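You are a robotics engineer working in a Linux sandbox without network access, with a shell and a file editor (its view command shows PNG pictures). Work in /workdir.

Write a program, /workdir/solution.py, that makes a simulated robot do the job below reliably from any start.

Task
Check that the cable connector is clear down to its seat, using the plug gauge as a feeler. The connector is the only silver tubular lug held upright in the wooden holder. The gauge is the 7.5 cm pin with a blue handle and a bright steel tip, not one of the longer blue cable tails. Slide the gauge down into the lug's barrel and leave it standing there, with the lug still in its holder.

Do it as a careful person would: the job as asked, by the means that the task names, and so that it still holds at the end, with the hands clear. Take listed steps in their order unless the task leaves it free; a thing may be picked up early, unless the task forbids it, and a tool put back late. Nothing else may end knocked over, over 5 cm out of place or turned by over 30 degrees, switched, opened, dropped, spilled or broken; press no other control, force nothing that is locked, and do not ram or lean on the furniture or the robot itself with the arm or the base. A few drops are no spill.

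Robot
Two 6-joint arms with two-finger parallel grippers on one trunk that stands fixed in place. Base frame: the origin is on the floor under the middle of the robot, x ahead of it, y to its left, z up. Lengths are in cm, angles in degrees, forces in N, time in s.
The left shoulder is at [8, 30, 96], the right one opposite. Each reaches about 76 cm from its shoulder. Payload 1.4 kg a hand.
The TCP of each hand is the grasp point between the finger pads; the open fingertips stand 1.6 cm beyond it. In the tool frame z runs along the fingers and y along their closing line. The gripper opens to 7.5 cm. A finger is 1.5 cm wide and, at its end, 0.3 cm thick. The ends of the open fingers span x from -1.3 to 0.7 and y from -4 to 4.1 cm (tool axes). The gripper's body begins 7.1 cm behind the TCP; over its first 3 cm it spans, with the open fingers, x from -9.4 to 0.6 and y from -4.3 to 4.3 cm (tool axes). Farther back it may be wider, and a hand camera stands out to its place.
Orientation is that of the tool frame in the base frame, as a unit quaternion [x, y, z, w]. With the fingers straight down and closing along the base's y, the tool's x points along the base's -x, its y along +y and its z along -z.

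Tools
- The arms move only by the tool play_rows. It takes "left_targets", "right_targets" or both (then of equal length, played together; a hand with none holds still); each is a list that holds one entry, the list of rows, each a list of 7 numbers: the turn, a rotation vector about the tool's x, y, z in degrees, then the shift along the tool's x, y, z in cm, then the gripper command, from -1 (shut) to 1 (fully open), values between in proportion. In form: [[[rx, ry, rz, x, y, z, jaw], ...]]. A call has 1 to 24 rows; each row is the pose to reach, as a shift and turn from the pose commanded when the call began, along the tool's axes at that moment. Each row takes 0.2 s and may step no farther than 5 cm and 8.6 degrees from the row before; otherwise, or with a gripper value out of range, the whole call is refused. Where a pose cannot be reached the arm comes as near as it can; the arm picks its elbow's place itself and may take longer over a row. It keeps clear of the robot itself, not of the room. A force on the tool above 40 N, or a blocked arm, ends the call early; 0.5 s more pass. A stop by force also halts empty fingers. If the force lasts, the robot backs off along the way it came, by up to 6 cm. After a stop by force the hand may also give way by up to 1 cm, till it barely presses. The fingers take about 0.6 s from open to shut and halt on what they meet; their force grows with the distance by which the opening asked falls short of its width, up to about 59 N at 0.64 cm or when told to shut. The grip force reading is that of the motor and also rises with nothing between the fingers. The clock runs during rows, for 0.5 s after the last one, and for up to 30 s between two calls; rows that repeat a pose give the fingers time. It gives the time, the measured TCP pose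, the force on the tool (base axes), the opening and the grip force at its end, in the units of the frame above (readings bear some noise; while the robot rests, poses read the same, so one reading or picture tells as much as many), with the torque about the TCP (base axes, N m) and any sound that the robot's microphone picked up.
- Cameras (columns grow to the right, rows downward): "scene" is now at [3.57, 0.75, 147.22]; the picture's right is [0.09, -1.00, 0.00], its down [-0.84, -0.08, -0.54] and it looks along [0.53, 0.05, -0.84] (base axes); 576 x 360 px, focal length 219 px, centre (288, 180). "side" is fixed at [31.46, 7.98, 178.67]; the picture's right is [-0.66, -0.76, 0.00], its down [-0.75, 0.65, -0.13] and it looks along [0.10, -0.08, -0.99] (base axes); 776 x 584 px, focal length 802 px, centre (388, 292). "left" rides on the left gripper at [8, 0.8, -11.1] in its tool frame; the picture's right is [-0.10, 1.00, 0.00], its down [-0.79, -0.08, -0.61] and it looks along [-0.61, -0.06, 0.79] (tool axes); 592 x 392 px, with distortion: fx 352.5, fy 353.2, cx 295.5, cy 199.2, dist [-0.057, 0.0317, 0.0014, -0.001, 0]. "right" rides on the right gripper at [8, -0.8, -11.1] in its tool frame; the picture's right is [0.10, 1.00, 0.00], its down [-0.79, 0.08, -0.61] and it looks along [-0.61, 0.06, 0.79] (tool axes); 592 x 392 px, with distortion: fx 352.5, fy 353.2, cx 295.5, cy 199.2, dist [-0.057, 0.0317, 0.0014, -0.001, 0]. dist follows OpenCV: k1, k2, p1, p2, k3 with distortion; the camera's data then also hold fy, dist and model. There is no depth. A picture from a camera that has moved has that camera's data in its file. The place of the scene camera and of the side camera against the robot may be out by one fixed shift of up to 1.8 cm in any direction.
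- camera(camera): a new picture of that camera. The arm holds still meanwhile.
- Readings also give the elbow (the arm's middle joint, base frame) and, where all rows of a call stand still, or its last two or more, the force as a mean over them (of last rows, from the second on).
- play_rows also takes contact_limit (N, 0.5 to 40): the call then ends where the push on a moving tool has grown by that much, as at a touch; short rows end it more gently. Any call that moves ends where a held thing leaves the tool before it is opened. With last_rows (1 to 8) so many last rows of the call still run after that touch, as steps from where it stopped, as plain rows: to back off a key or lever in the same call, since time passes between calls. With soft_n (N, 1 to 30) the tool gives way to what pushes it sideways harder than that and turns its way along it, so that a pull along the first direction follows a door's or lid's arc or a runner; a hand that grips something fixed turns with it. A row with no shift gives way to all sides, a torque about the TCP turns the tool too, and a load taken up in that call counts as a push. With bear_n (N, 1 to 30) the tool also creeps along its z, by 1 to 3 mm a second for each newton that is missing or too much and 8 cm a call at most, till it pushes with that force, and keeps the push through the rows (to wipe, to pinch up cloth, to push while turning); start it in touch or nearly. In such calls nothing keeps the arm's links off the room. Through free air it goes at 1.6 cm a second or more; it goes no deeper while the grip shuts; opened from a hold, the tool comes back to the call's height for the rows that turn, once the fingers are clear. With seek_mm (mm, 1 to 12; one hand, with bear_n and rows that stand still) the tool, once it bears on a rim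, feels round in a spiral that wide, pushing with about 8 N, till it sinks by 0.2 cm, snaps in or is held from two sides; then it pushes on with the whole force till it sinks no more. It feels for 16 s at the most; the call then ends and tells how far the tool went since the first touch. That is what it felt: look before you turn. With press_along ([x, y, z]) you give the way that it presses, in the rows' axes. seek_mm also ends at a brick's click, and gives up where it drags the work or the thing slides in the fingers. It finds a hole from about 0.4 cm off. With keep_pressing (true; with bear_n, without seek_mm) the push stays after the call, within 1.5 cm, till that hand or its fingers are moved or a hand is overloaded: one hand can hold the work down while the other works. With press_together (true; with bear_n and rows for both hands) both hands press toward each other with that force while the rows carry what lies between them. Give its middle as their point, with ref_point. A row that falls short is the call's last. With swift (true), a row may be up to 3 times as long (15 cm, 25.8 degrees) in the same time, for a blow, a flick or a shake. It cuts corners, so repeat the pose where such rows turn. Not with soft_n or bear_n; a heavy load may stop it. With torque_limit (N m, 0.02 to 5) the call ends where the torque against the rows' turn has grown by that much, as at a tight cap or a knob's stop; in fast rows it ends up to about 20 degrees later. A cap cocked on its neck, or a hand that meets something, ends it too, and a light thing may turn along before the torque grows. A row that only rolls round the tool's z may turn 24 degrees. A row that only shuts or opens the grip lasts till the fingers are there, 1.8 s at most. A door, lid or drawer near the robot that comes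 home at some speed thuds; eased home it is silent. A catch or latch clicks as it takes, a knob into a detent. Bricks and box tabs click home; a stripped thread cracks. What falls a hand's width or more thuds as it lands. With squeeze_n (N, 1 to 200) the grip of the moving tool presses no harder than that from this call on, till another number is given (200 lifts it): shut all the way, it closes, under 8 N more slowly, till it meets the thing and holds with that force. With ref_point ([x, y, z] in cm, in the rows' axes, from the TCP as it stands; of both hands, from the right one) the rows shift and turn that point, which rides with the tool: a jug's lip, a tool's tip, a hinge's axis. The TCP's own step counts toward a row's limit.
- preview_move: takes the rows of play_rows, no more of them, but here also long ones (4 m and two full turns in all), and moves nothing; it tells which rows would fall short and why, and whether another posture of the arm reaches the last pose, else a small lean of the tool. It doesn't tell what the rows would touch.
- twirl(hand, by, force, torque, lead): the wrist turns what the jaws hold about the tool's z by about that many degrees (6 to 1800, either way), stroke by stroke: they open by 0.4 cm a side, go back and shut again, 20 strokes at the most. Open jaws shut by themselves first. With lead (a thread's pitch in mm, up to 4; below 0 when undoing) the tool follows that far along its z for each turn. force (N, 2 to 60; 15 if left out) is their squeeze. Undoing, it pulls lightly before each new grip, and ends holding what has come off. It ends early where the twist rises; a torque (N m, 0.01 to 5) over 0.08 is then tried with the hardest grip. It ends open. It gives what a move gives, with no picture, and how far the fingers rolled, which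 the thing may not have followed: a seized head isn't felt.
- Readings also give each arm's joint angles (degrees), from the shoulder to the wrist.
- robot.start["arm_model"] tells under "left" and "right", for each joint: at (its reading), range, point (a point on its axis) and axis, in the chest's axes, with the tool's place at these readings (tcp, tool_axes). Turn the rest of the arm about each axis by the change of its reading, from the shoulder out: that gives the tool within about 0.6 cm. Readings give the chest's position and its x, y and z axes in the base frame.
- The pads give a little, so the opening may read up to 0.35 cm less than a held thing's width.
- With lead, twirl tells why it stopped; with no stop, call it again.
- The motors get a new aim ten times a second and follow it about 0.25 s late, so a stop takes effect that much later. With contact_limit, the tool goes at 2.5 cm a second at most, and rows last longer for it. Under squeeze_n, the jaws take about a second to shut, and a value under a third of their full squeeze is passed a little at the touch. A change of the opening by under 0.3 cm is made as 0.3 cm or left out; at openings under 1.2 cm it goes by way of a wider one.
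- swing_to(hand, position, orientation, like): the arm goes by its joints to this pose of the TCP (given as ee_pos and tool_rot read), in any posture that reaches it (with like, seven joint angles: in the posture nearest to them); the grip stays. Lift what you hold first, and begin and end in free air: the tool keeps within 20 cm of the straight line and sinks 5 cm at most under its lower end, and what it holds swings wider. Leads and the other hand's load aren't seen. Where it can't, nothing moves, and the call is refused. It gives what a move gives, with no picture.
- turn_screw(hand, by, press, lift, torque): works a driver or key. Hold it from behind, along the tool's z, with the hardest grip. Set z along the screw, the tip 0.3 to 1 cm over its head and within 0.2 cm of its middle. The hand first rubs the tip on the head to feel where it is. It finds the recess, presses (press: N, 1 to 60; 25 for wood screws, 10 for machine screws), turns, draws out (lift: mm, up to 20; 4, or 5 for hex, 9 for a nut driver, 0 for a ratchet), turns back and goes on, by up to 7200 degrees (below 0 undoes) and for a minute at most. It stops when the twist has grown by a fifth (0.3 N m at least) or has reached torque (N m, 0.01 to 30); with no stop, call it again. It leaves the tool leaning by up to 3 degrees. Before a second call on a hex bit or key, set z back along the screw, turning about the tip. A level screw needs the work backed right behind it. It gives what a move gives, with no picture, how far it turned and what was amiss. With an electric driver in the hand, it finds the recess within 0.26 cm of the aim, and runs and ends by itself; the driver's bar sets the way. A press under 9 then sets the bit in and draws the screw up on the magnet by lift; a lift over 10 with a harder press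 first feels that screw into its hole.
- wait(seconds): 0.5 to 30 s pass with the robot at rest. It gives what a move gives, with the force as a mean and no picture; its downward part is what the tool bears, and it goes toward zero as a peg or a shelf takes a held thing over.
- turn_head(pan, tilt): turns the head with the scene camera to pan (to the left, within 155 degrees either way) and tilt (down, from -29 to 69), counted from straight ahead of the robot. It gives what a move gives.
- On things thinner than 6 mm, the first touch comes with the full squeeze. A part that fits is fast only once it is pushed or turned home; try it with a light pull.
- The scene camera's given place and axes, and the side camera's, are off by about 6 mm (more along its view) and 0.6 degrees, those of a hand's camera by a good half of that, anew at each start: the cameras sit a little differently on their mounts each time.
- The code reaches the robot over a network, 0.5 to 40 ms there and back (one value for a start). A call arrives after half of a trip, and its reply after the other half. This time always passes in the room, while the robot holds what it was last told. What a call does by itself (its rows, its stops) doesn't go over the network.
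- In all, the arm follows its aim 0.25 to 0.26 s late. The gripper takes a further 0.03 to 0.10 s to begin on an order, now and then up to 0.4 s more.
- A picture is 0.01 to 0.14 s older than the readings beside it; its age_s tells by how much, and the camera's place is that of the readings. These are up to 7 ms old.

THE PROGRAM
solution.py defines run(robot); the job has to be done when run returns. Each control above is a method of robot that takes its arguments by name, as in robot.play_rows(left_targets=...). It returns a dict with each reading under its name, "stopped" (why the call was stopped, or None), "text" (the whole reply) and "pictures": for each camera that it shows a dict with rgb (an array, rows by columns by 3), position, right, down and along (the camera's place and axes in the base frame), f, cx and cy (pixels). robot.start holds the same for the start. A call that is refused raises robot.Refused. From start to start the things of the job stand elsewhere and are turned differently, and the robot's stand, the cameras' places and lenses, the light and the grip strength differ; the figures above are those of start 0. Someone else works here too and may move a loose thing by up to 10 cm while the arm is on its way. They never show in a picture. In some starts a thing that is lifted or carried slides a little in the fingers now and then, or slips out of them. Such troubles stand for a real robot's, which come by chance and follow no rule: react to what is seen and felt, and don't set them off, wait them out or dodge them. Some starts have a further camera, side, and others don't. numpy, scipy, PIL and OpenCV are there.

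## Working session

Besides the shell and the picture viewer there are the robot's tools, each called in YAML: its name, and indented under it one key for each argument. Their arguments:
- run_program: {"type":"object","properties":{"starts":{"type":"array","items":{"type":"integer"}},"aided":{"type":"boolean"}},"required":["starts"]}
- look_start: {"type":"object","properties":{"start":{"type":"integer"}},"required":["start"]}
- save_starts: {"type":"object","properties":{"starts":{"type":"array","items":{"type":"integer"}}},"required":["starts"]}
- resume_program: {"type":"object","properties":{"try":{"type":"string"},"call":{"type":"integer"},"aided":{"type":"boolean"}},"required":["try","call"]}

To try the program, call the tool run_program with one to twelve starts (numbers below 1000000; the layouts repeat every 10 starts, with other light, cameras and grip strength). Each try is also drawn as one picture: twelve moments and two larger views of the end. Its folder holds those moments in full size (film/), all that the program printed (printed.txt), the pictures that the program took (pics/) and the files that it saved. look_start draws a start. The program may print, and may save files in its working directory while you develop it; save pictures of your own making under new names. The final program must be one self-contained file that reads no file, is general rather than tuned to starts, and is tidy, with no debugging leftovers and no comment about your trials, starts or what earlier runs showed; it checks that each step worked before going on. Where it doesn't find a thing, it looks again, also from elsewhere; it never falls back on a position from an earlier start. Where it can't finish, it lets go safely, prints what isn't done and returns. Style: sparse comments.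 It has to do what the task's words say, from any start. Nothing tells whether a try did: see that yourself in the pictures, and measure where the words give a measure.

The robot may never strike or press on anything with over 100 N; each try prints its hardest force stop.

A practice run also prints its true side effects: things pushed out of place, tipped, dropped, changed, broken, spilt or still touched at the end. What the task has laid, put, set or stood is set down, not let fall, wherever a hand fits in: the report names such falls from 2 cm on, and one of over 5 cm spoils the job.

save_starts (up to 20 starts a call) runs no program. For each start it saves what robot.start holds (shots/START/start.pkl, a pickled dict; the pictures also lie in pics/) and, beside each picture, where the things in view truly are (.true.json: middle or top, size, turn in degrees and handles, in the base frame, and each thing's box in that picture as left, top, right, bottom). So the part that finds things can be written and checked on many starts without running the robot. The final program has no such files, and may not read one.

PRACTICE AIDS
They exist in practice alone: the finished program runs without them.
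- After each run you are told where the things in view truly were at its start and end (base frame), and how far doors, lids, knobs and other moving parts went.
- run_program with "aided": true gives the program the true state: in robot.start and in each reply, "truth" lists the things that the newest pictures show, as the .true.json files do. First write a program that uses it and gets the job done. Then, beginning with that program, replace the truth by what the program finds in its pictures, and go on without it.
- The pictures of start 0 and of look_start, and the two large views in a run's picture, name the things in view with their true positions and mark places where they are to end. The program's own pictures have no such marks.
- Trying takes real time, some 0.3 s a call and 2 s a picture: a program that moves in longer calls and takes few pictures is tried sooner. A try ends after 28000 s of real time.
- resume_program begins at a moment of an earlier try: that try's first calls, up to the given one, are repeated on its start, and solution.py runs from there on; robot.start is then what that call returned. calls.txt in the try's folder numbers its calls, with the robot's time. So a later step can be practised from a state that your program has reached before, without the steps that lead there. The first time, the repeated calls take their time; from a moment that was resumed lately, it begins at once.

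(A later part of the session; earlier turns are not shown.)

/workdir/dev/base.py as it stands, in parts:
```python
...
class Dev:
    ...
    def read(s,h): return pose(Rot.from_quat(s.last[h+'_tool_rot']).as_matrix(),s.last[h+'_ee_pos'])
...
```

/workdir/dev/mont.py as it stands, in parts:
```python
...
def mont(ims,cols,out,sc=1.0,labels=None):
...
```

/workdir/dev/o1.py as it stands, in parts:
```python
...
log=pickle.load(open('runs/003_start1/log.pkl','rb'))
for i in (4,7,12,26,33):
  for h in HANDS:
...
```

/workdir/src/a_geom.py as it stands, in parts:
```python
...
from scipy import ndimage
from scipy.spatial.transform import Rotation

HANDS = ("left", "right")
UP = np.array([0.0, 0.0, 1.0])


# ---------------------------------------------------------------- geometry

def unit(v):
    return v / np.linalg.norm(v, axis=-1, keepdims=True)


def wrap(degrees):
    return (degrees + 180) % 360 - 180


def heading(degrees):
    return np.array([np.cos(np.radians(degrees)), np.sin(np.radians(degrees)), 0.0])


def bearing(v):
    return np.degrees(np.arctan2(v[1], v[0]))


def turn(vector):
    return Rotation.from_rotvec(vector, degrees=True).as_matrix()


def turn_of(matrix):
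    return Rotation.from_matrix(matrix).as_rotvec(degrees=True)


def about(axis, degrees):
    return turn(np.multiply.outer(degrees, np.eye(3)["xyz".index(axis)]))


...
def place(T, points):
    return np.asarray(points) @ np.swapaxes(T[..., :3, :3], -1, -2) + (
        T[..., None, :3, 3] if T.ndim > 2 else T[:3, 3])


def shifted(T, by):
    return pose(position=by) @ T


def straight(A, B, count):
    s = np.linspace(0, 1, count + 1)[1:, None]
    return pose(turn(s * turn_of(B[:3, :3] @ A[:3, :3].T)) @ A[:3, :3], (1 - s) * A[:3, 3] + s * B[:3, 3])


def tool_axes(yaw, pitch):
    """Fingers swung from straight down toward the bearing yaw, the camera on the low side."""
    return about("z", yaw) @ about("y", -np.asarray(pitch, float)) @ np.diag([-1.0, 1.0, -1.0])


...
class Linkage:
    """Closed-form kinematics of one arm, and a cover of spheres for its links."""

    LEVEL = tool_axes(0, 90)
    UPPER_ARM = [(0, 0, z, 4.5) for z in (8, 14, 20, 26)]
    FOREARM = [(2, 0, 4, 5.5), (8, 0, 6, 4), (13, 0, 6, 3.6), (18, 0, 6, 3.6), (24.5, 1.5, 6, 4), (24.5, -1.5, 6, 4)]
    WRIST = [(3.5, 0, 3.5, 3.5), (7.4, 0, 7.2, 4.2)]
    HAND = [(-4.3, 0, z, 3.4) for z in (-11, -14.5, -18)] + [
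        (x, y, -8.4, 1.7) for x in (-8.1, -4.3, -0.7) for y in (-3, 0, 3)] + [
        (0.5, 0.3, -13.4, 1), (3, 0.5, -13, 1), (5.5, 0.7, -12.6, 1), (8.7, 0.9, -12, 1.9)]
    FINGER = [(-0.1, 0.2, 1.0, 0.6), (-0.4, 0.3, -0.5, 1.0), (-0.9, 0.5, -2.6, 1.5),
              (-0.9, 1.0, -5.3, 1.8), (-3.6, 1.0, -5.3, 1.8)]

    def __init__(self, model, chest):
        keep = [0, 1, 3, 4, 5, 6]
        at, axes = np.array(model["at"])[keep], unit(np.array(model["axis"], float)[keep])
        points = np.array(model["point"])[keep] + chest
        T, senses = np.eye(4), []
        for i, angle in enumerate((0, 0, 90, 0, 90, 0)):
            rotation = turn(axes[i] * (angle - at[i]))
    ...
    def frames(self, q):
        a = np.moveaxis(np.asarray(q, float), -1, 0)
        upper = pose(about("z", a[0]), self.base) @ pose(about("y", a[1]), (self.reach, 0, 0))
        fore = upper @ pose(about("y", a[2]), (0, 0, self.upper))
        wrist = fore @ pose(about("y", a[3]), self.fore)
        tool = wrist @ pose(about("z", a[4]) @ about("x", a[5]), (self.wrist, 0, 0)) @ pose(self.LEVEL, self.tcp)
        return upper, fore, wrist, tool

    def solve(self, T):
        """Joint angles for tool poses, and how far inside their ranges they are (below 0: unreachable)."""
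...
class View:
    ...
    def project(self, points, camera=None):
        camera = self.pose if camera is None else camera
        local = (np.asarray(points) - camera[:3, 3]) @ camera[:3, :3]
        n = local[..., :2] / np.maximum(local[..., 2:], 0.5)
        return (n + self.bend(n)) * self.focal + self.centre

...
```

View /workdir/dev/m1.png

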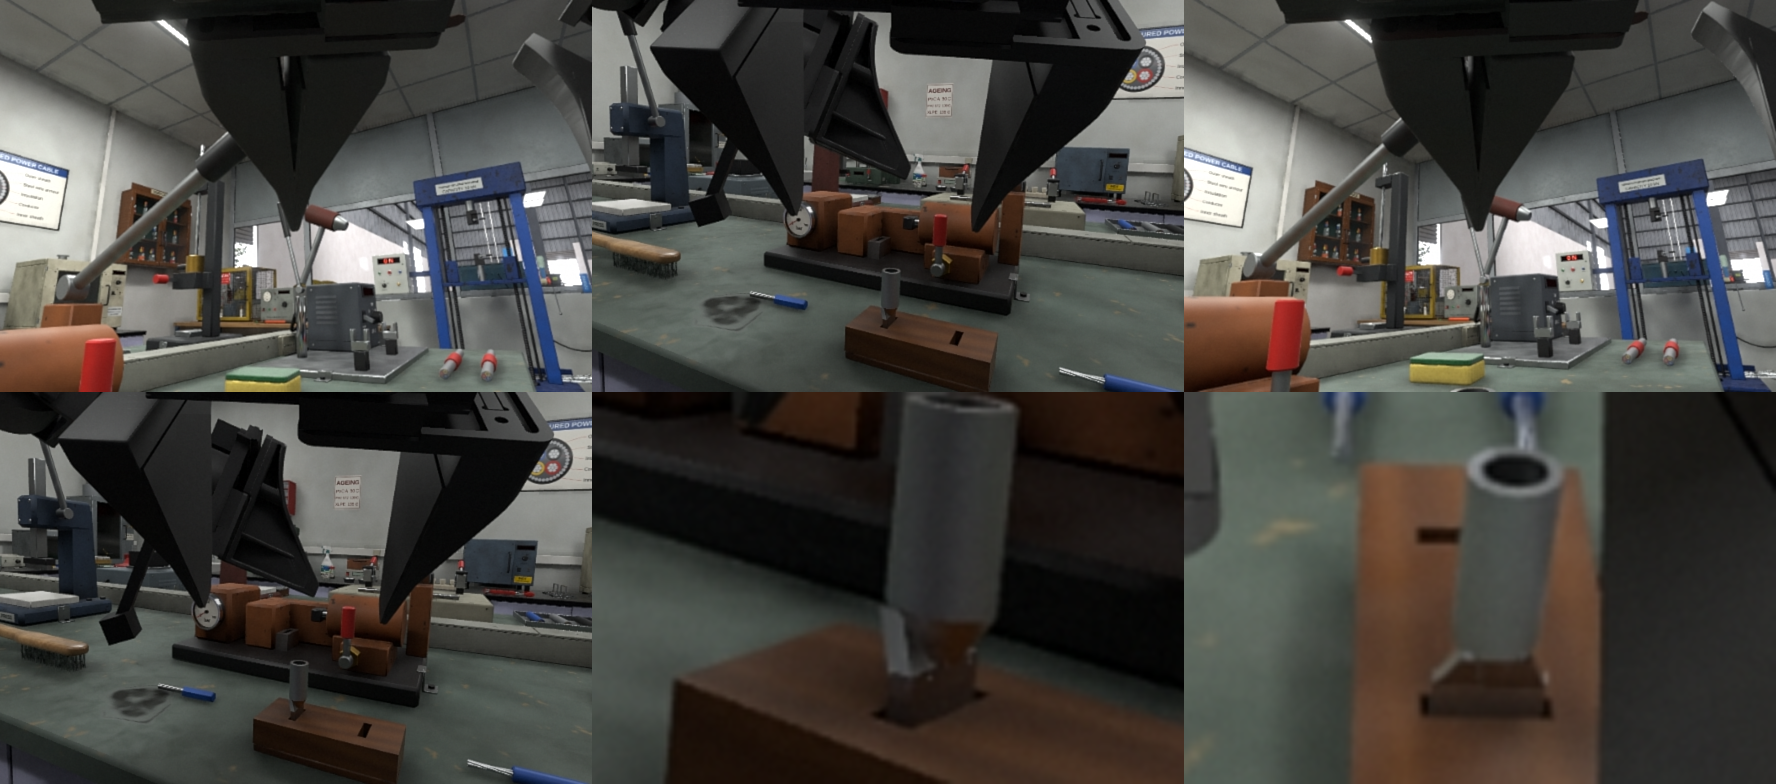

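```bash
cd /workdir; python3 - <<'E'
import pickle
log=pickle.load(open('runs/003_start1/log.pkl','rb'))
for i in (1,3,4,5,15): print(log[i][0],list(log[i][1].keys()),list(log[i][1]['pictures']))
print(log[4][1]['text']); 
print([r['stopped'] for t,r in log if r['stopped']])
E
python3 - <<'E'
import re
s=open('/workdir/dev/o1.py').read()
s=s.replace("for i in (4,7,12,26,33):","acc={}\nfor i,(t,r) in enumerate(log):\n    acc={**acc,**r}; log[i]=(t,acc)\nfor i in (4,26,33):")
open('/workdir/dev/o1.py','w').write(s)
E
python3 dev/o1.py | tail -6
```

```text
move ['stopped', 'text', 'time_s', 'left_ee_pos', 'left_tool_rot', 'left_force', 'left_wrist_torque', 'left_grip_width', 'left_finger_force', 'left_joint angles', 'left_elbow', 'right_ee_pos', 'right_tool_rot', 'right_force', 'right_wrist_torque', 'right_grip_width', 'right_finger_force', 'right_joint angles', 'right_elbow', "left joints allow a turn about the tool's z of", 'chest position', 'chest axes', 'head pan, tilt', 'truth', 'pictures'] []
swing ['stopped', 'text', 'time_s', 'left_ee_pos', 'left_tool_rot', 'left_force', 'left_wrist_torque', 'left_grip_width', 'left_finger_force', 'left_joint angles', 'left_elbow', 'right_ee_pos', 'right_tool_rot', 'right_force', 'right_wrist_torque', 'right_grip_width', 'right_finger_force', 'right_joint angles', 'right_elbow', 'chest position', 'chest axes', 'head pan, tilt', 'truth', 'pictures'] []
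pic ['stopped', 'text', 'taken', 'truth', 'pictures'] ['left']
swing ['stopped', 'text', 'time_s', 'left_ee_pos', 'left_tool_rot', 'left_force', 'left_wrist_torque', 'left_grip_width', 'left_finger_force', 'left_joint angles', 'left_elbow', 'right_ee_pos', 'right_tool_rot', 'right_force', 'right_wrist_torque', 'right_grip_width', 'right_finger_force', 'right_joint angles', 'right_elbow', 'chest position', 'chest axes', 'head pan, tilt', 'truth', 'pictures'] []
pic ['stopped', 'text', 'taken', 'truth', 'pictures'] ['left']
taken
["stopped in row 2 (left hand): the force on the tool changed by as much as was asked; the commanded pose now lies on the row's line, as far along as the tool got"]
[-19.47  52.32 -48.9   86.47  -0.05  66.32] 1.5308838066333124 [19.4, 52.3, 0.0, 41.2, 86.4, 89.9, -66.3] 1.4210854715202004e-14
[-0.02 -6.04 12.23 59.1   0.17 -0.22] 28.896523935599504 [0.0, -6.0, 0.0, 102.2, 59.1, 89.8, -0.2] 3.552713678800501e-15
[-19.21  49.55 -40.62  85.94  12.15  66.36] 2.0618694559896653 [19.2, 49.5, 0.0, 49.5, 85.9, 102.2, -66.3] 1.4210854715202004e-14
[ 53.1   -0.37  19.64  30.59 -22.2   24.47] 41.94353300248108 [53.1, -0.3, 0.0, 109.6, 30.7, 112.2, 24.5] 1.4210854715202004e-14
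[-21.56   9.95  26.74 -12.68 -35.75  15.15] 45.491809787064845 [21.6, 10.0, 0.0, 116.7, -12.6, 54.2, -15.1] 1.4210854715202004e-14
[ 53.11  -0.36  19.58  30.64 -22.21  24.48] 41.913517923132325 [53.1, -0.3, 0.0, 109.5, 30.7, 112.2, 24.5] 1.3988810110276972e-14
```

View /workdir/dev/m1.png

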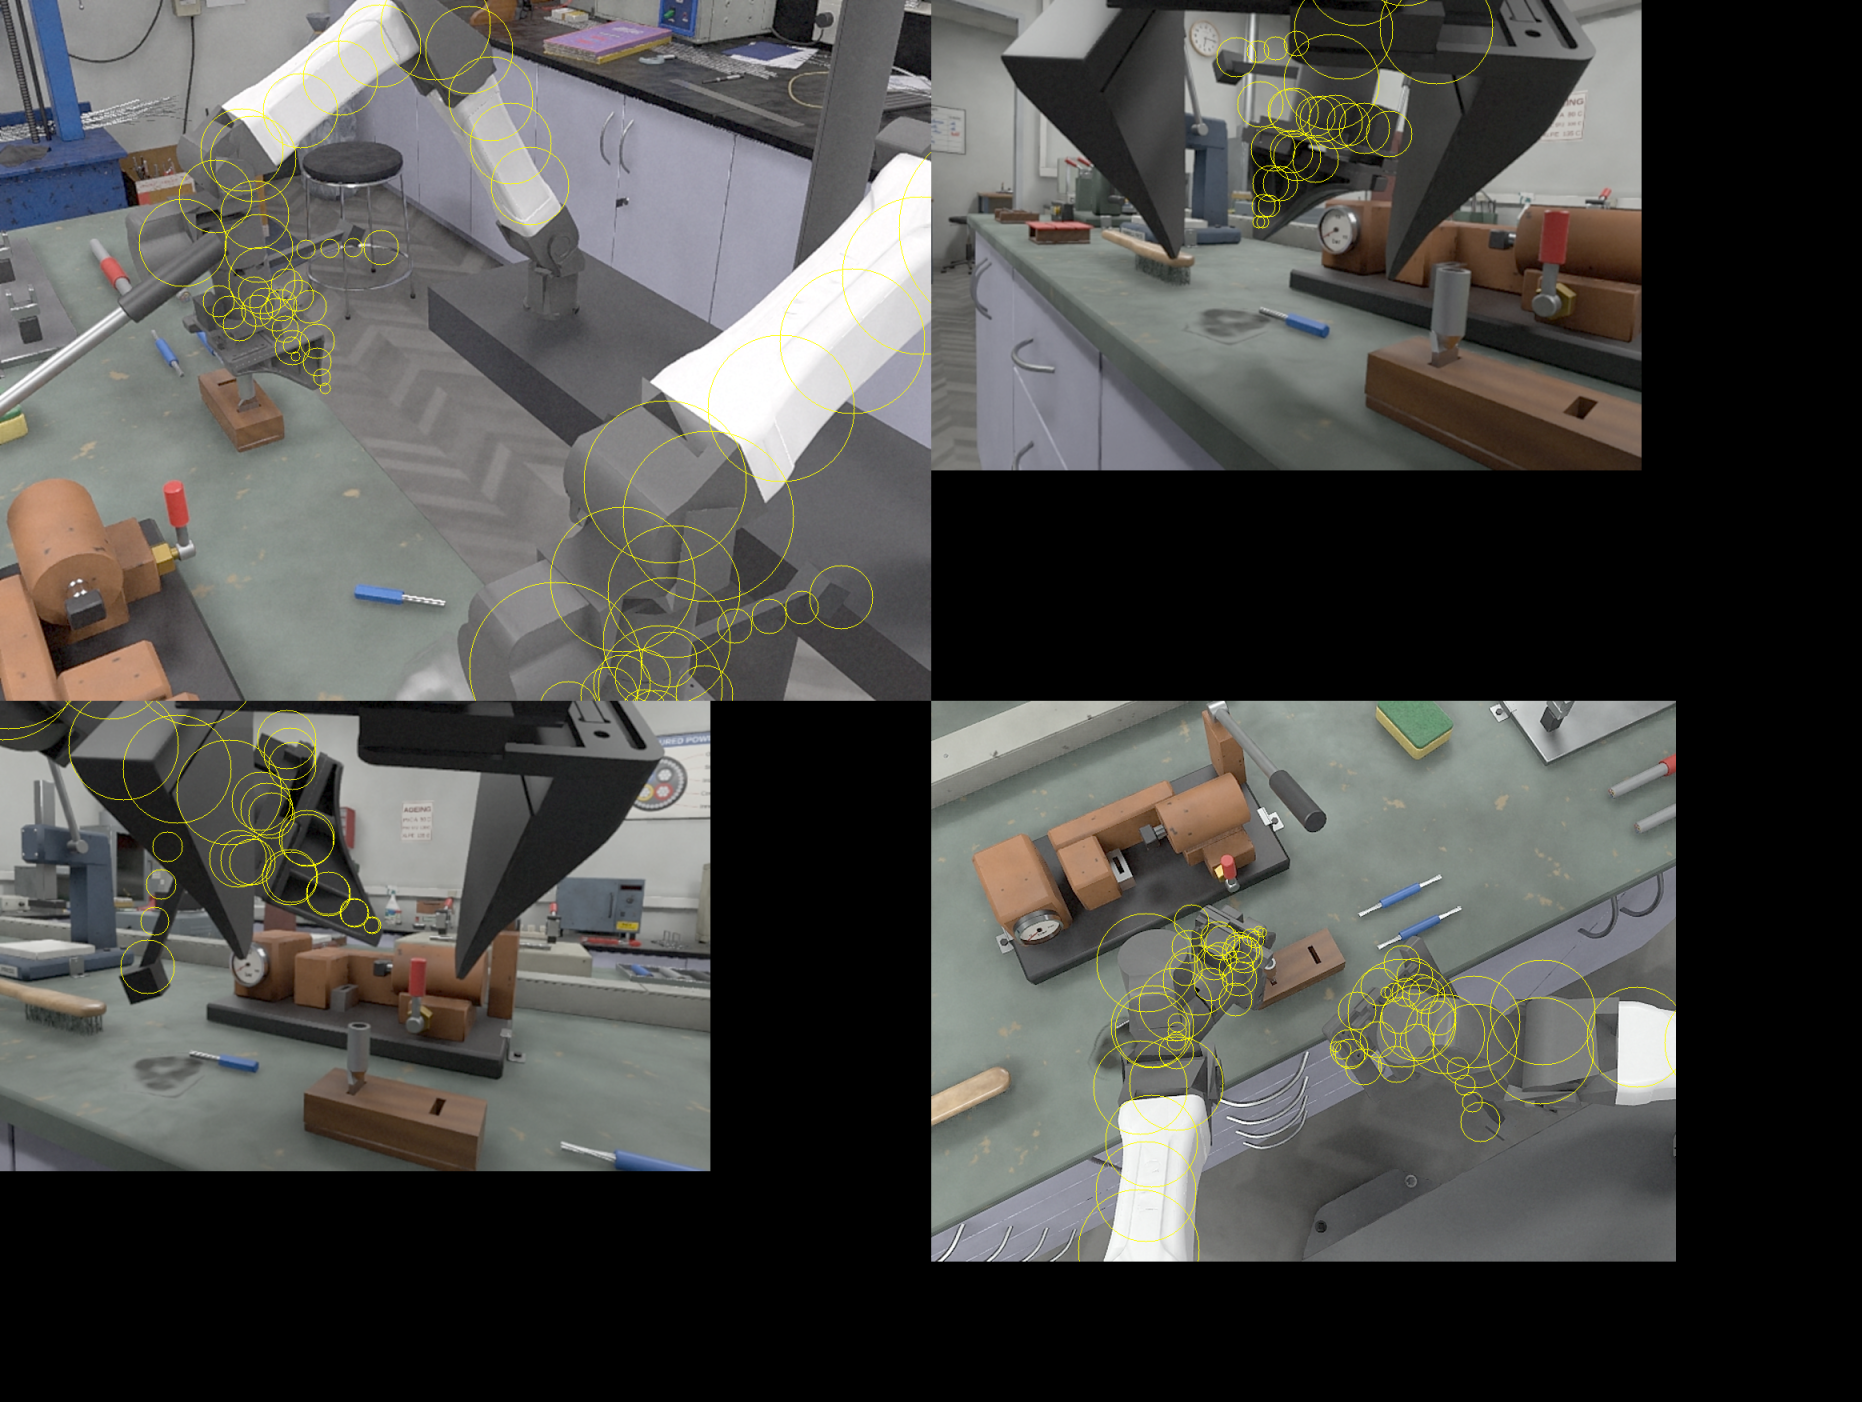

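```bash
cd /workdir; cat > dev/o2.py <<'E'
exec(open('src/a_geom.py').read())
import pickle,sys,json,glob,itertools
sys.path.insert(0,'dev'); from mont import mont
np.set_printoptions(precision=2, suppress=True, linewidth=160)
def truth(i):
    T={}
    for f in glob.glob(f'shots/{i}/pics/*.true.json'):
        for o in json.load(open(f))['things']: T[o['name']]=o
    return T
B=[((-1.5,-9.5,0),(16,28.5,2.5)),((3,-8.5,0),(16,27,13)),((-1,-1,0),(3,1,11.3))]
ims=[]
for i in (13,5,9,2):
    s=pickle.load(open(f'shots/{i}/start.pkl','rb')); v=View(s['pictures']['side']); T=truth(i)
    o=np.array(T['lug crimper release valve']['centre']); o[2]=84
    im=s['pictures']['side']['rgb'][...,::-1].copy()
    P=lambda p:tuple(v.project(o+p).round().astype(int).tolist())
    for lo,hi in B:
        C=np.array(list(itertools.product(*zip(lo,hi))))
        for a,b in itertools.combinations(C,2):
            if (a!=b).sum()==1: cv2.line(im,P(a),P(b),(0,255,255),1)
    cv2.line(im,P([16.6,-7,14.5]),P([-8.9,-7,27.2]),(255,0,255),1); cv2.circle(im,P([-4.4,-7,25]),3,(255,0,255))
    ims.append(im)
mont(ims,2,'dev/m1.png')
for i in range(20):
    s=pickle.load(open(f'shots/{i}/start.pkl','rb')); T=truth(i); out=[]
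    for c in ('scene','side'):
        v=View(s['pictures'][c])
        g=T['plug gauge']; 
        pts=[np.array(g['centre'])-1.7*heading(g['yaw']), np.array(T['lug holder']['centre'])+[0,0,1.5]]
        f=cv2.GaussianBlur(v.rgb,(0,0),0.8); ch=f/f.sum(-1,keepdims=True)
        px=v.project(pts[0]).round().astype(int); w=ch[px[1]-8:px[1]+9,px[0]-8:px[0]+9].reshape(-1,3)
        if len(w): out+= [w[w[:,2].argmax()],np.median(w,0)]
        px=v.project(pts[1]).round().astype(int); w=ch[px[1]-2:px[1]+3,px[0]-2:px[0]+3].reshape(-1,3)
        if len(w): out+= [np.median(w,0)]
    print(i,*out)
E
python3 dev/o2.py
```

```text
0 [0.21 0.3  0.49] [0.32 0.35 0.33] [0.41 0.32 0.27] [0.14 0.29 0.57] [0.22 0.31 0.47] [0.44 0.32 0.25]
1 [0.22 0.29 0.49] [0.32 0.35 0.33] [0.42 0.31 0.27] [0.14 0.29 0.58] [0.22 0.32 0.46] [0.42 0.32 0.26]
2 [0.21 0.29 0.5 ] [0.33 0.35 0.32] [0.43 0.31 0.25] [0.15 0.29 0.55] [0.24 0.31 0.44] [0.43 0.32 0.26]
3 [0.18 0.29 0.52] [0.33 0.35 0.32] [0.38 0.33 0.3 ] [0.15 0.29 0.56] [0.32 0.36 0.32] [0.33 0.34 0.33]
4 [0.21 0.3  0.49] [0.33 0.35 0.32] [0.39 0.33 0.28] [0.18 0.29 0.53] [0.32 0.35 0.33] [0.42 0.32 0.26]
5 [0.21 0.3  0.49] [0.33 0.35 0.32] [0.4  0.32 0.28] [0.14 0.28 0.58] [0.29 0.34 0.36] [0.4  0.32 0.28]
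6 [0.19 0.29 0.52] [0.32 0.35 0.33] [0.37 0.32 0.31] [0.14 0.28 0.58] [0.19 0.3  0.51] [0.43 0.32 0.26]
7 [0.18 0.3  0.52] [0.32 0.35 0.33] [0.39 0.32 0.29] [0.18 0.29 0.53] [0.31 0.35 0.33] [0.43 0.32 0.25]
8 [0.21 0.3  0.5 ] [0.3  0.35 0.34] [0.4  0.32 0.28] [0.17 0.29 0.54] [0.23 0.32 0.45] [0.44 0.32 0.24]
9 [0.21 0.3  0.48] [0.32 0.35 0.33] [0.41 0.32 0.27] [0.2 0.3 0.5] [0.32 0.35 0.33] [0.42 0.32 0.26]
10 [0.19 0.29 0.51] [0.31 0.35 0.33] [0.41 0.32 0.27] [0.16 0.29 0.56] [0.3  0.33 0.37] [0.45 0.31 0.24]
11 [0.2  0.29 0.51] [0.32 0.35 0.33] [0.36 0.34 0.3 ] [0.15 0.29 0.56] [0.32 0.35 0.33] [0.43 0.31 0.25]
12 [0.19 0.29 0.51] [0.32 0.35 0.33] [0.43 0.31 0.25] [0.13 0.28 0.59] [0.27 0.34 0.38] [0.43 0.31 0.26]
13 [0.19 0.29 0.52] [0.31 0.35 0.34] [0.33 0.33 0.34] [0.11 0.28 0.61] [0.21 0.3  0.49] [0.37 0.32 0.3 ]
14 [0.19 0.29 0.52] [0.32 0.35 0.33] [0.39 0.32 0.29] [0.21 0.3  0.49] [0.33 0.35 0.32] [0.45 0.31 0.24]
15 [0.21 0.3  0.5 ] [0.32 0.35 0.33] [0.39 0.32 0.29] [0.15 0.29 0.57] [0.32 0.35 0.33] [0.43 0.32 0.25]
16 [0.2  0.3  0.51] [0.33 0.35 0.32] [0.4  0.32 0.28] [0.13 0.28 0.59] [0.26 0.32 0.42] [0.44 0.31 0.25]
17 [0.2  0.3  0.51] [0.32 0.35 0.33] [0.38 0.32 0.29] [0.17 0.29 0.54] [0.2  0.3  0.51] [0.41 0.32 0.27]
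18 [0.2  0.3  0.51] [0.31 0.35 0.33] [0.42 0.32 0.26] [0.16 0.29 0.55] [0.31 0.35 0.33] [0.43 0.32 0.25]
19 [0.21 0.3  0.5 ] [0.32 0.35 0.33] [0.41 0.32 0.28] [0.17 0.29 0.54] [0.31 0.36 0.33] [0.43 0.32 0.26]
```

View /workdir/dev/m1.png

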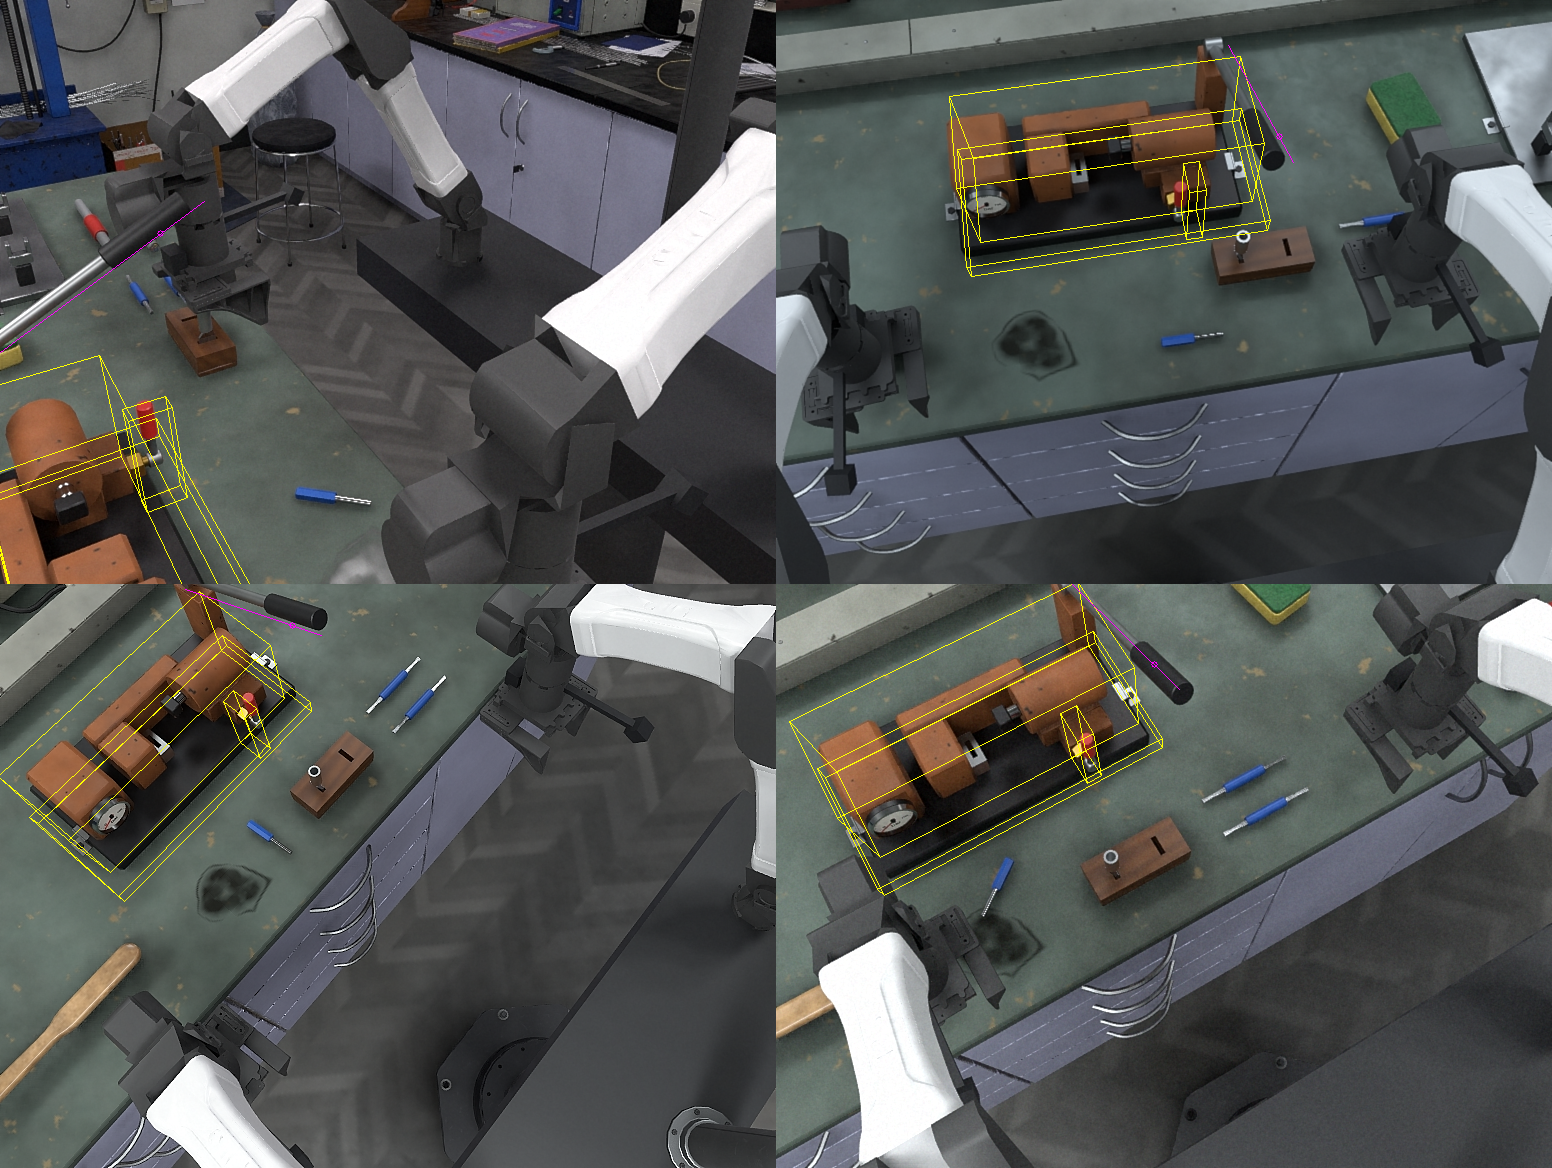

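```bash
cd /workdir; python3 - <<'E'
s=open('src/a_geom.py').read()
s=s.replace("WRIST = [(3.5, 0, 3.5, 3.5), (7.4, 0, 7.2, 4.2)]","WRIST = [(3.5, 0, 3.5, 3.6), (7.4, 0, 7.5, 4.5)]")
s=s.replace("""(-0.9, 1.0, -5.3, 1.8), (-3.6, 1.0, -5.3, 1.8)]""","""(-0.9, 1.0, -5.3, 1.9), (-4.0, 1.0, -5.3, 2.0), (-7.8, 1.0, -6.3, 1.7)]""")
s=s.replace("from scipy.spatial.transform","from scipy.sparse.csgraph import dijkstra\nfrom scipy.spatial.transform")
open('src/a_geom.py','w').write(s)
E
cat > src/c_motion.py <<'E'


# ---------------------------------------------------------------- motion

class Trouble(Exception):
    """A step did not work out; it may be tried again."""


class Room:
    """What the arms have to keep clear of."""

    CRIMPER = [((-1, -9.5, 0), (18, 28.5, 2.6)), ((3, -8.5, 0), (18, 27, 13)), ((-1, -1, 0), (3, 1, 11.3))]
    LEVER = ((16.6, -7, 14.5), (-8.2, -7, 26.9), 1.6)

    def __init__(self):
        self.bench = BENCH_GUESS
        self.holder = self.crimper = None

    def clearance(self, centres, radii):
        boxes = [(pose(), (-20, -45, 0), (15, 45, 88))]
        rods = [((0, 0, 0), (0, 0, 160), 5)]
        if self.crimper is not None:
            boxes += [(self.crimper, low, high) for low, high in self.CRIMPER]
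            rods.append((*place(self.crimper, self.LEVER[:2]), self.LEVER[2]))
        if self.holder is not None:
            boxes.append((self.holder, HOLDER * [-0.5, -0.5, 0], HOLDER * [0.5, 0.5, 1]))
            rods.append((*place(self.holder, [RIM - 5 * UP, RIM - 0.6 * UP]), 0.9))
        gaps = []
        for T, low, high in boxes:
            local = place(np.linalg.inv(T), centres)
            gaps.append(np.linalg.norm(local - np.clip(local, low, high), axis=-1))
        for a, b, radius in rods:
            along, offset = np.subtract(b, a), centres - a
            s = np.clip(offset @ along / (along @ along), 0, 1)
            gaps.append(np.linalg.norm(offset - s[..., None] * along, axis=-1) - radius)
        return (np.min(gaps, 0) - radii).min(-1)


def sphere_gap(a, b):
    gaps = np.linalg.norm(a[0][..., :, None, :] - b[0][..., None, :, :], axis=-1)
    return (gaps - a[1][:, None] - b[1]).min((-1, -2))


class Arm:
    def __init__(self, robot, name, readings, room):
        self.robot, self.name, self.readings, self.room = robot, name, readings, room
        self.linkage = Linkage(readings["arm_model"][name], np.array(readings["chest position"]))
        self.aim = self.pose
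        self.opening = OPEN
        self.load = []
        self.other = None

    @property
    def pose(self):
        rotation = Rotation.from_quat(self.readings[self.name + "_tool_rot"]).as_matrix()
        return pose(rotation, self.readings[self.name + "_ee_pos"])

    @property
    def width(self):
        return self.readings[self.name + "_grip_width"]

    def spheres(self, T, opening=None):
        return self.linkage.spheres(self.linkage.solve(T)[0], self.opening if opening is None else opening, self.load)

    def rate(self, T, opening=None, headroom=0.0, alone=False):
        """Joint margin and clearance of tool poses; the fingers are to stay headroom over the bench."""
        centres, radii = self.spheres(T, opening)
        n, tips = len(Linkage.UPPER_ARM), radii < 1.6
        over = centres[..., 2] - radii - self.room.bench
        gaps = [self.room.clearance(centres, radii), over[..., ~tips].min(-1),
                sphere_gap((centres[..., :n, :], radii[:n]), (centres[..., 12:, :], radii[12:]))]
        if headroom:
            gaps.append(over.min(-1) - headroom + SAFE)
        if not alone:
            gaps.append(sphere_gap((centres, radii), self.other.spheres(self.other.pose)))
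        return self.linkage.solve(T)[1], np.min(gaps, 0)

    def play(self, poses):
        for start in range(0, len(poses), 24):
            part = poses[start:start + 24]
            steps = np.linalg.inv(self.aim) @ part
            jaw = np.full((len(part), 1), 2 * self.opening / OPEN - 1)
            rows = np.hstack([turn_of(steps[:, :3, :3]), steps[:, :3, 3], jaw])
            reply = self.robot.play_rows(**{self.name + "_targets": [rows.tolist()]})
            self.readings.update(reply)
            self.aim = self.pose if reply["stopped"] else part[-1]
            if reply["stopped"]:
                raise Trouble(f"the {self.name} arm was stopped: {reply['stopped']}")

    @staticmethod
    def rows_between(A, B, pace):
        distance = np.linalg.norm(B[:3, 3] - A[:3, 3])
        angle = np.linalg.norm(turn_of(B[:3, :3] @ A[:3, :3].T))
        return straight(A, B, int(max(distance / pace, angle / min(7.5, 3 * pace)) + 1))

    def line(self, T, pace=1.5):
        self.play(self.rows_between(self.aim, T, pace))

    def grip(self, opening):
        self.opening = opening
        self.play(np.array([self.aim] * 3))

    def nudge(self, T, pace=1.0):
        """Moves the aim by what the measured pose lacks of T, which makes up for sag and friction."""
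        now = self.pose
        lead = T[:3, 3] - now[:3, 3]
        lag = np.clip(self.aim[:3, 3] - now[:3, 3], -2, 2)
        twist = np.clip(turn_of(self.aim[:3, :3] @ now[:3, :3].T), -4, 4)
        self.line(pose(turn(twist) @ T[:3, :3], now[:3, 3] + lead + lag), pace)

    def settle(self, T, within=0.15, tries=4):
        for _ in range(tries):
            now = self.pose
            off = np.linalg.norm(T[:3, 3] - now[:3, 3])
            if off < within and np.linalg.norm(turn_of(T[:3, :3] @ now[:3, :3].T)) < 1:
                return
            self.nudge(T)

    def route(self, goal, headroom):
        """A chain of straight moves through free air, from a lazily checked roadmap."""
        rng = np.random.default_rng(0)
        ends = np.array([self.aim, goal])
        margins, gaps = self.rate(ends, headroom=headroom)
        qa, qb = self.linkage.solve(ends)[0]
        s = rng.uniform(0, 1, (400, 1))
        spread = rng.uniform(0, 1, (400, 1)) * [14, 16, 16, 20, 20, 25]
        vias = self.linkage.frames((1 - s) * qa + s * qb + rng.normal(size=(400, 6)) * spread)[3]
        backed = [shifted(T, d * np.array(way)) for T in ends for d in (3, 7)
                  for way in (UP, -T[:3, 2], (-1, 0, 0), UP - T[:3, 2])]
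        nodes = np.concatenate([backed, vias])
        margin, gap = self.rate(nodes, headroom=headroom)
        nodes = np.concatenate([ends, nodes[(margin > 3) & (gap > SAFE + 0.5)][:70]])
        q, p = self.linkage.solve(nodes)[0], nodes[:, :3, 3]
        cost = np.linalg.norm(p[:, None] - p, axis=-1) + np.abs(q[:, None] - q).max(-1) / 4 + 3
        if self.load:
            stray = np.maximum(p[:, 2] - p[:2, 2].max(), 0) + np.maximum(p[:2, 0].min() - p[:, 0], 0)
            cost += 3 * (stray[:, None] + stray)
        checked = {}

        def free(i, j):
            if (i, j) not in checked:
                path = self.rows_between(nodes[i], nodes[j], 1.2)
                margin, gap = self.rate(path, headroom=headroom)
                near = [k for k in (i, j) if k < 2]
                joints = np.vstack([q[i], self.linkage.solve(path)[0]])
                checked[i, j] = (margin.min() > min([1.5, *margins[near]]) - 0.5
                                 and gap.min() > min([SAFE, *gaps[near]]) - 0.2
                                 and np.abs(np.diff(joints, axis=0)).max() < 15)
            return checked[i, j]

        for _ in range(400):
            total, before = dijkstra(cost, indices=0, return_predecessors=True)
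            if np.isinf(total[1]):
                break
            chain = [1]
            while chain[0] != 0:
                chain.insert(0, before[chain[0]])
            blocked = [(i, j) for i, j in zip(chain, chain[1:]) if not free(i, j)]
            if not blocked:
                return nodes[chain]
            for i, j in blocked:
                cost[i, j] = cost[j, i] = 0
        raise Trouble(f"no free way for the {self.name} arm")

    def travel(self, goal, headroom=4.5):
        chain = self.route(goal, headroom)
        pace = 2.0 if self.load else 3.0
        self.play(np.concatenate([self.rows_between(a, b, pace) for a, b in zip(chain, chain[1:])]))

    def park_pose(self):
        side = 1 if self.name == "left" else -1
        return pose(tool_axes(20 * side, 35), (30, 40 * side, self.room.bench + 18))

    def park(self):
        if np.linalg.norm(self.aim - self.park_pose()) > 0.5:
            self.travel(self.park_pose())

    def look(self):
        return View(self.robot.camera(camera=self.name)["pictures"][self.name])

    def looking_at(self, target, azimuth, dip, distance, off_axis):
        """Tool poses from which the camera sees target along the given bearing and dip."""
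        R = tool_axes(azimuth, 90 - CAMERA_SLANT + off_axis - dip)
        sight = (about("z", azimuth) @ about("y", dip))[..., 0]
        return pose(R, target - sight * distance[..., None] - R @ CAMERA)


def grid(*values):
    return [a.ravel().astype(float) for a in np.meshgrid(*values, indexing="ij")]
E
python3 - <<'E'
s=open('/workdir/src/a_geom.py').read()
s=s.replace('''UP = np.array([0.0, 0.0, 1.0])
''','''UP = np.array([0.0, 0.0, 1.0])
OPEN = 7.5
SAFE = 2.2
CAMERA, CAMERA_SLANT = np.array([8.0, 0.0, -11.1]), 37.7
BENCH_GUESS = 84.0

# The holder's frame lies on the bench under its middle, x toward the lug.
HOLDER = np.array([12.0, 5.0, 3.0])
RIM = np.array([3.0, 0.0, 7.7])
BARREL_RADIUS, BORE_RADIUS, BORE_DEPTH = 0.8, 0.5, 3.0
GAUGE_LENGTH, PIN_LENGTH, PIN_RADIUS, HANDLE_RADIUS = 7.5, 3.5, 0.3, 0.57
''')
open('/workdir/src/a_geom.py','w').write(s)
E
cat > dev/wrap.py <<'E'


import pickle, time as _time
np.set_printoptions(precision=2, suppress=True, linewidth=170)
class Rec:
    def __init__(s, r): s.r=r; s.start=r.start; s.Refused=r.Refused; s.log=[('start',{},r.start)]
    def __getattr__(s, n):
        def f(**k):
            o=getattr(s.r,n)(**k); s.log.append((n,k,o)); return o
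        return f
    def save(s): pickle.dump(s.log,open('log.pkl','wb'))
E
cat > dev/e3.py <<'E'
def run(robot):
    robot=Rec(robot)
    try:
        rd=dict(robot.start); room=Room()
        arms={h:Arm(robot,h,rd,room) for h in HANDS}
        arms['left'].other,arms['right'].other=arms['right'],arms['left']
        for a in arms.values():
            a.line(pose(tool_axes(0,10),a.pose[:3,3]+[-5,0,6]),2); a.line(a.park_pose(),3)
        robot.turn_head(pan=0,tilt=55)
        th={t['name']:t for t in robot.camera(camera='scene')['truth']}
        room.crimper=pose(position=[*th['lug crimper release valve']['centre'][:2],84])
        room.holder=pose(about('z',90),[*th['lug holder']['centre'][:2],84])
        for a in arms.values():
            for target,dip0 in ((np.array(th['plug gauge']['centre']),55),(room.holder[:3,3]+3*UP,45)):
                rad=bearing(target-a.linkage.base)
                az,dip,dist=grid(rad+np.arange(-45,46,15),(25,35,45,55),(24,27,30))
                T=a.looking_at(target,az,dip,dist,14)
                m,g=a.rate(T,headroom=5)
                sc=np.minimum(m,12)/4+np.minimum(g,5)-abs(dip-dip0)/15-dist/6-abs(az-rad)/60-100*((m<3)|(g<3.5))
                k=sc.argmax(); print(a.name,az[k],dip[k],dist[k],m[k],g[k],sc[k])
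                if sc[k]<-50: continue
                t=_time.process_time(); a.travel(T[k]); print('cpu',_time.process_time()-t,a.pose[:3,3]-T[k,:3,3]); a.look()
            a.park()
    finally: robot.save()
E
cat src/a_geom.py src/c_motion.py dev/wrap.py dev/e3.py > solution.py
```

```text
(no output)
```

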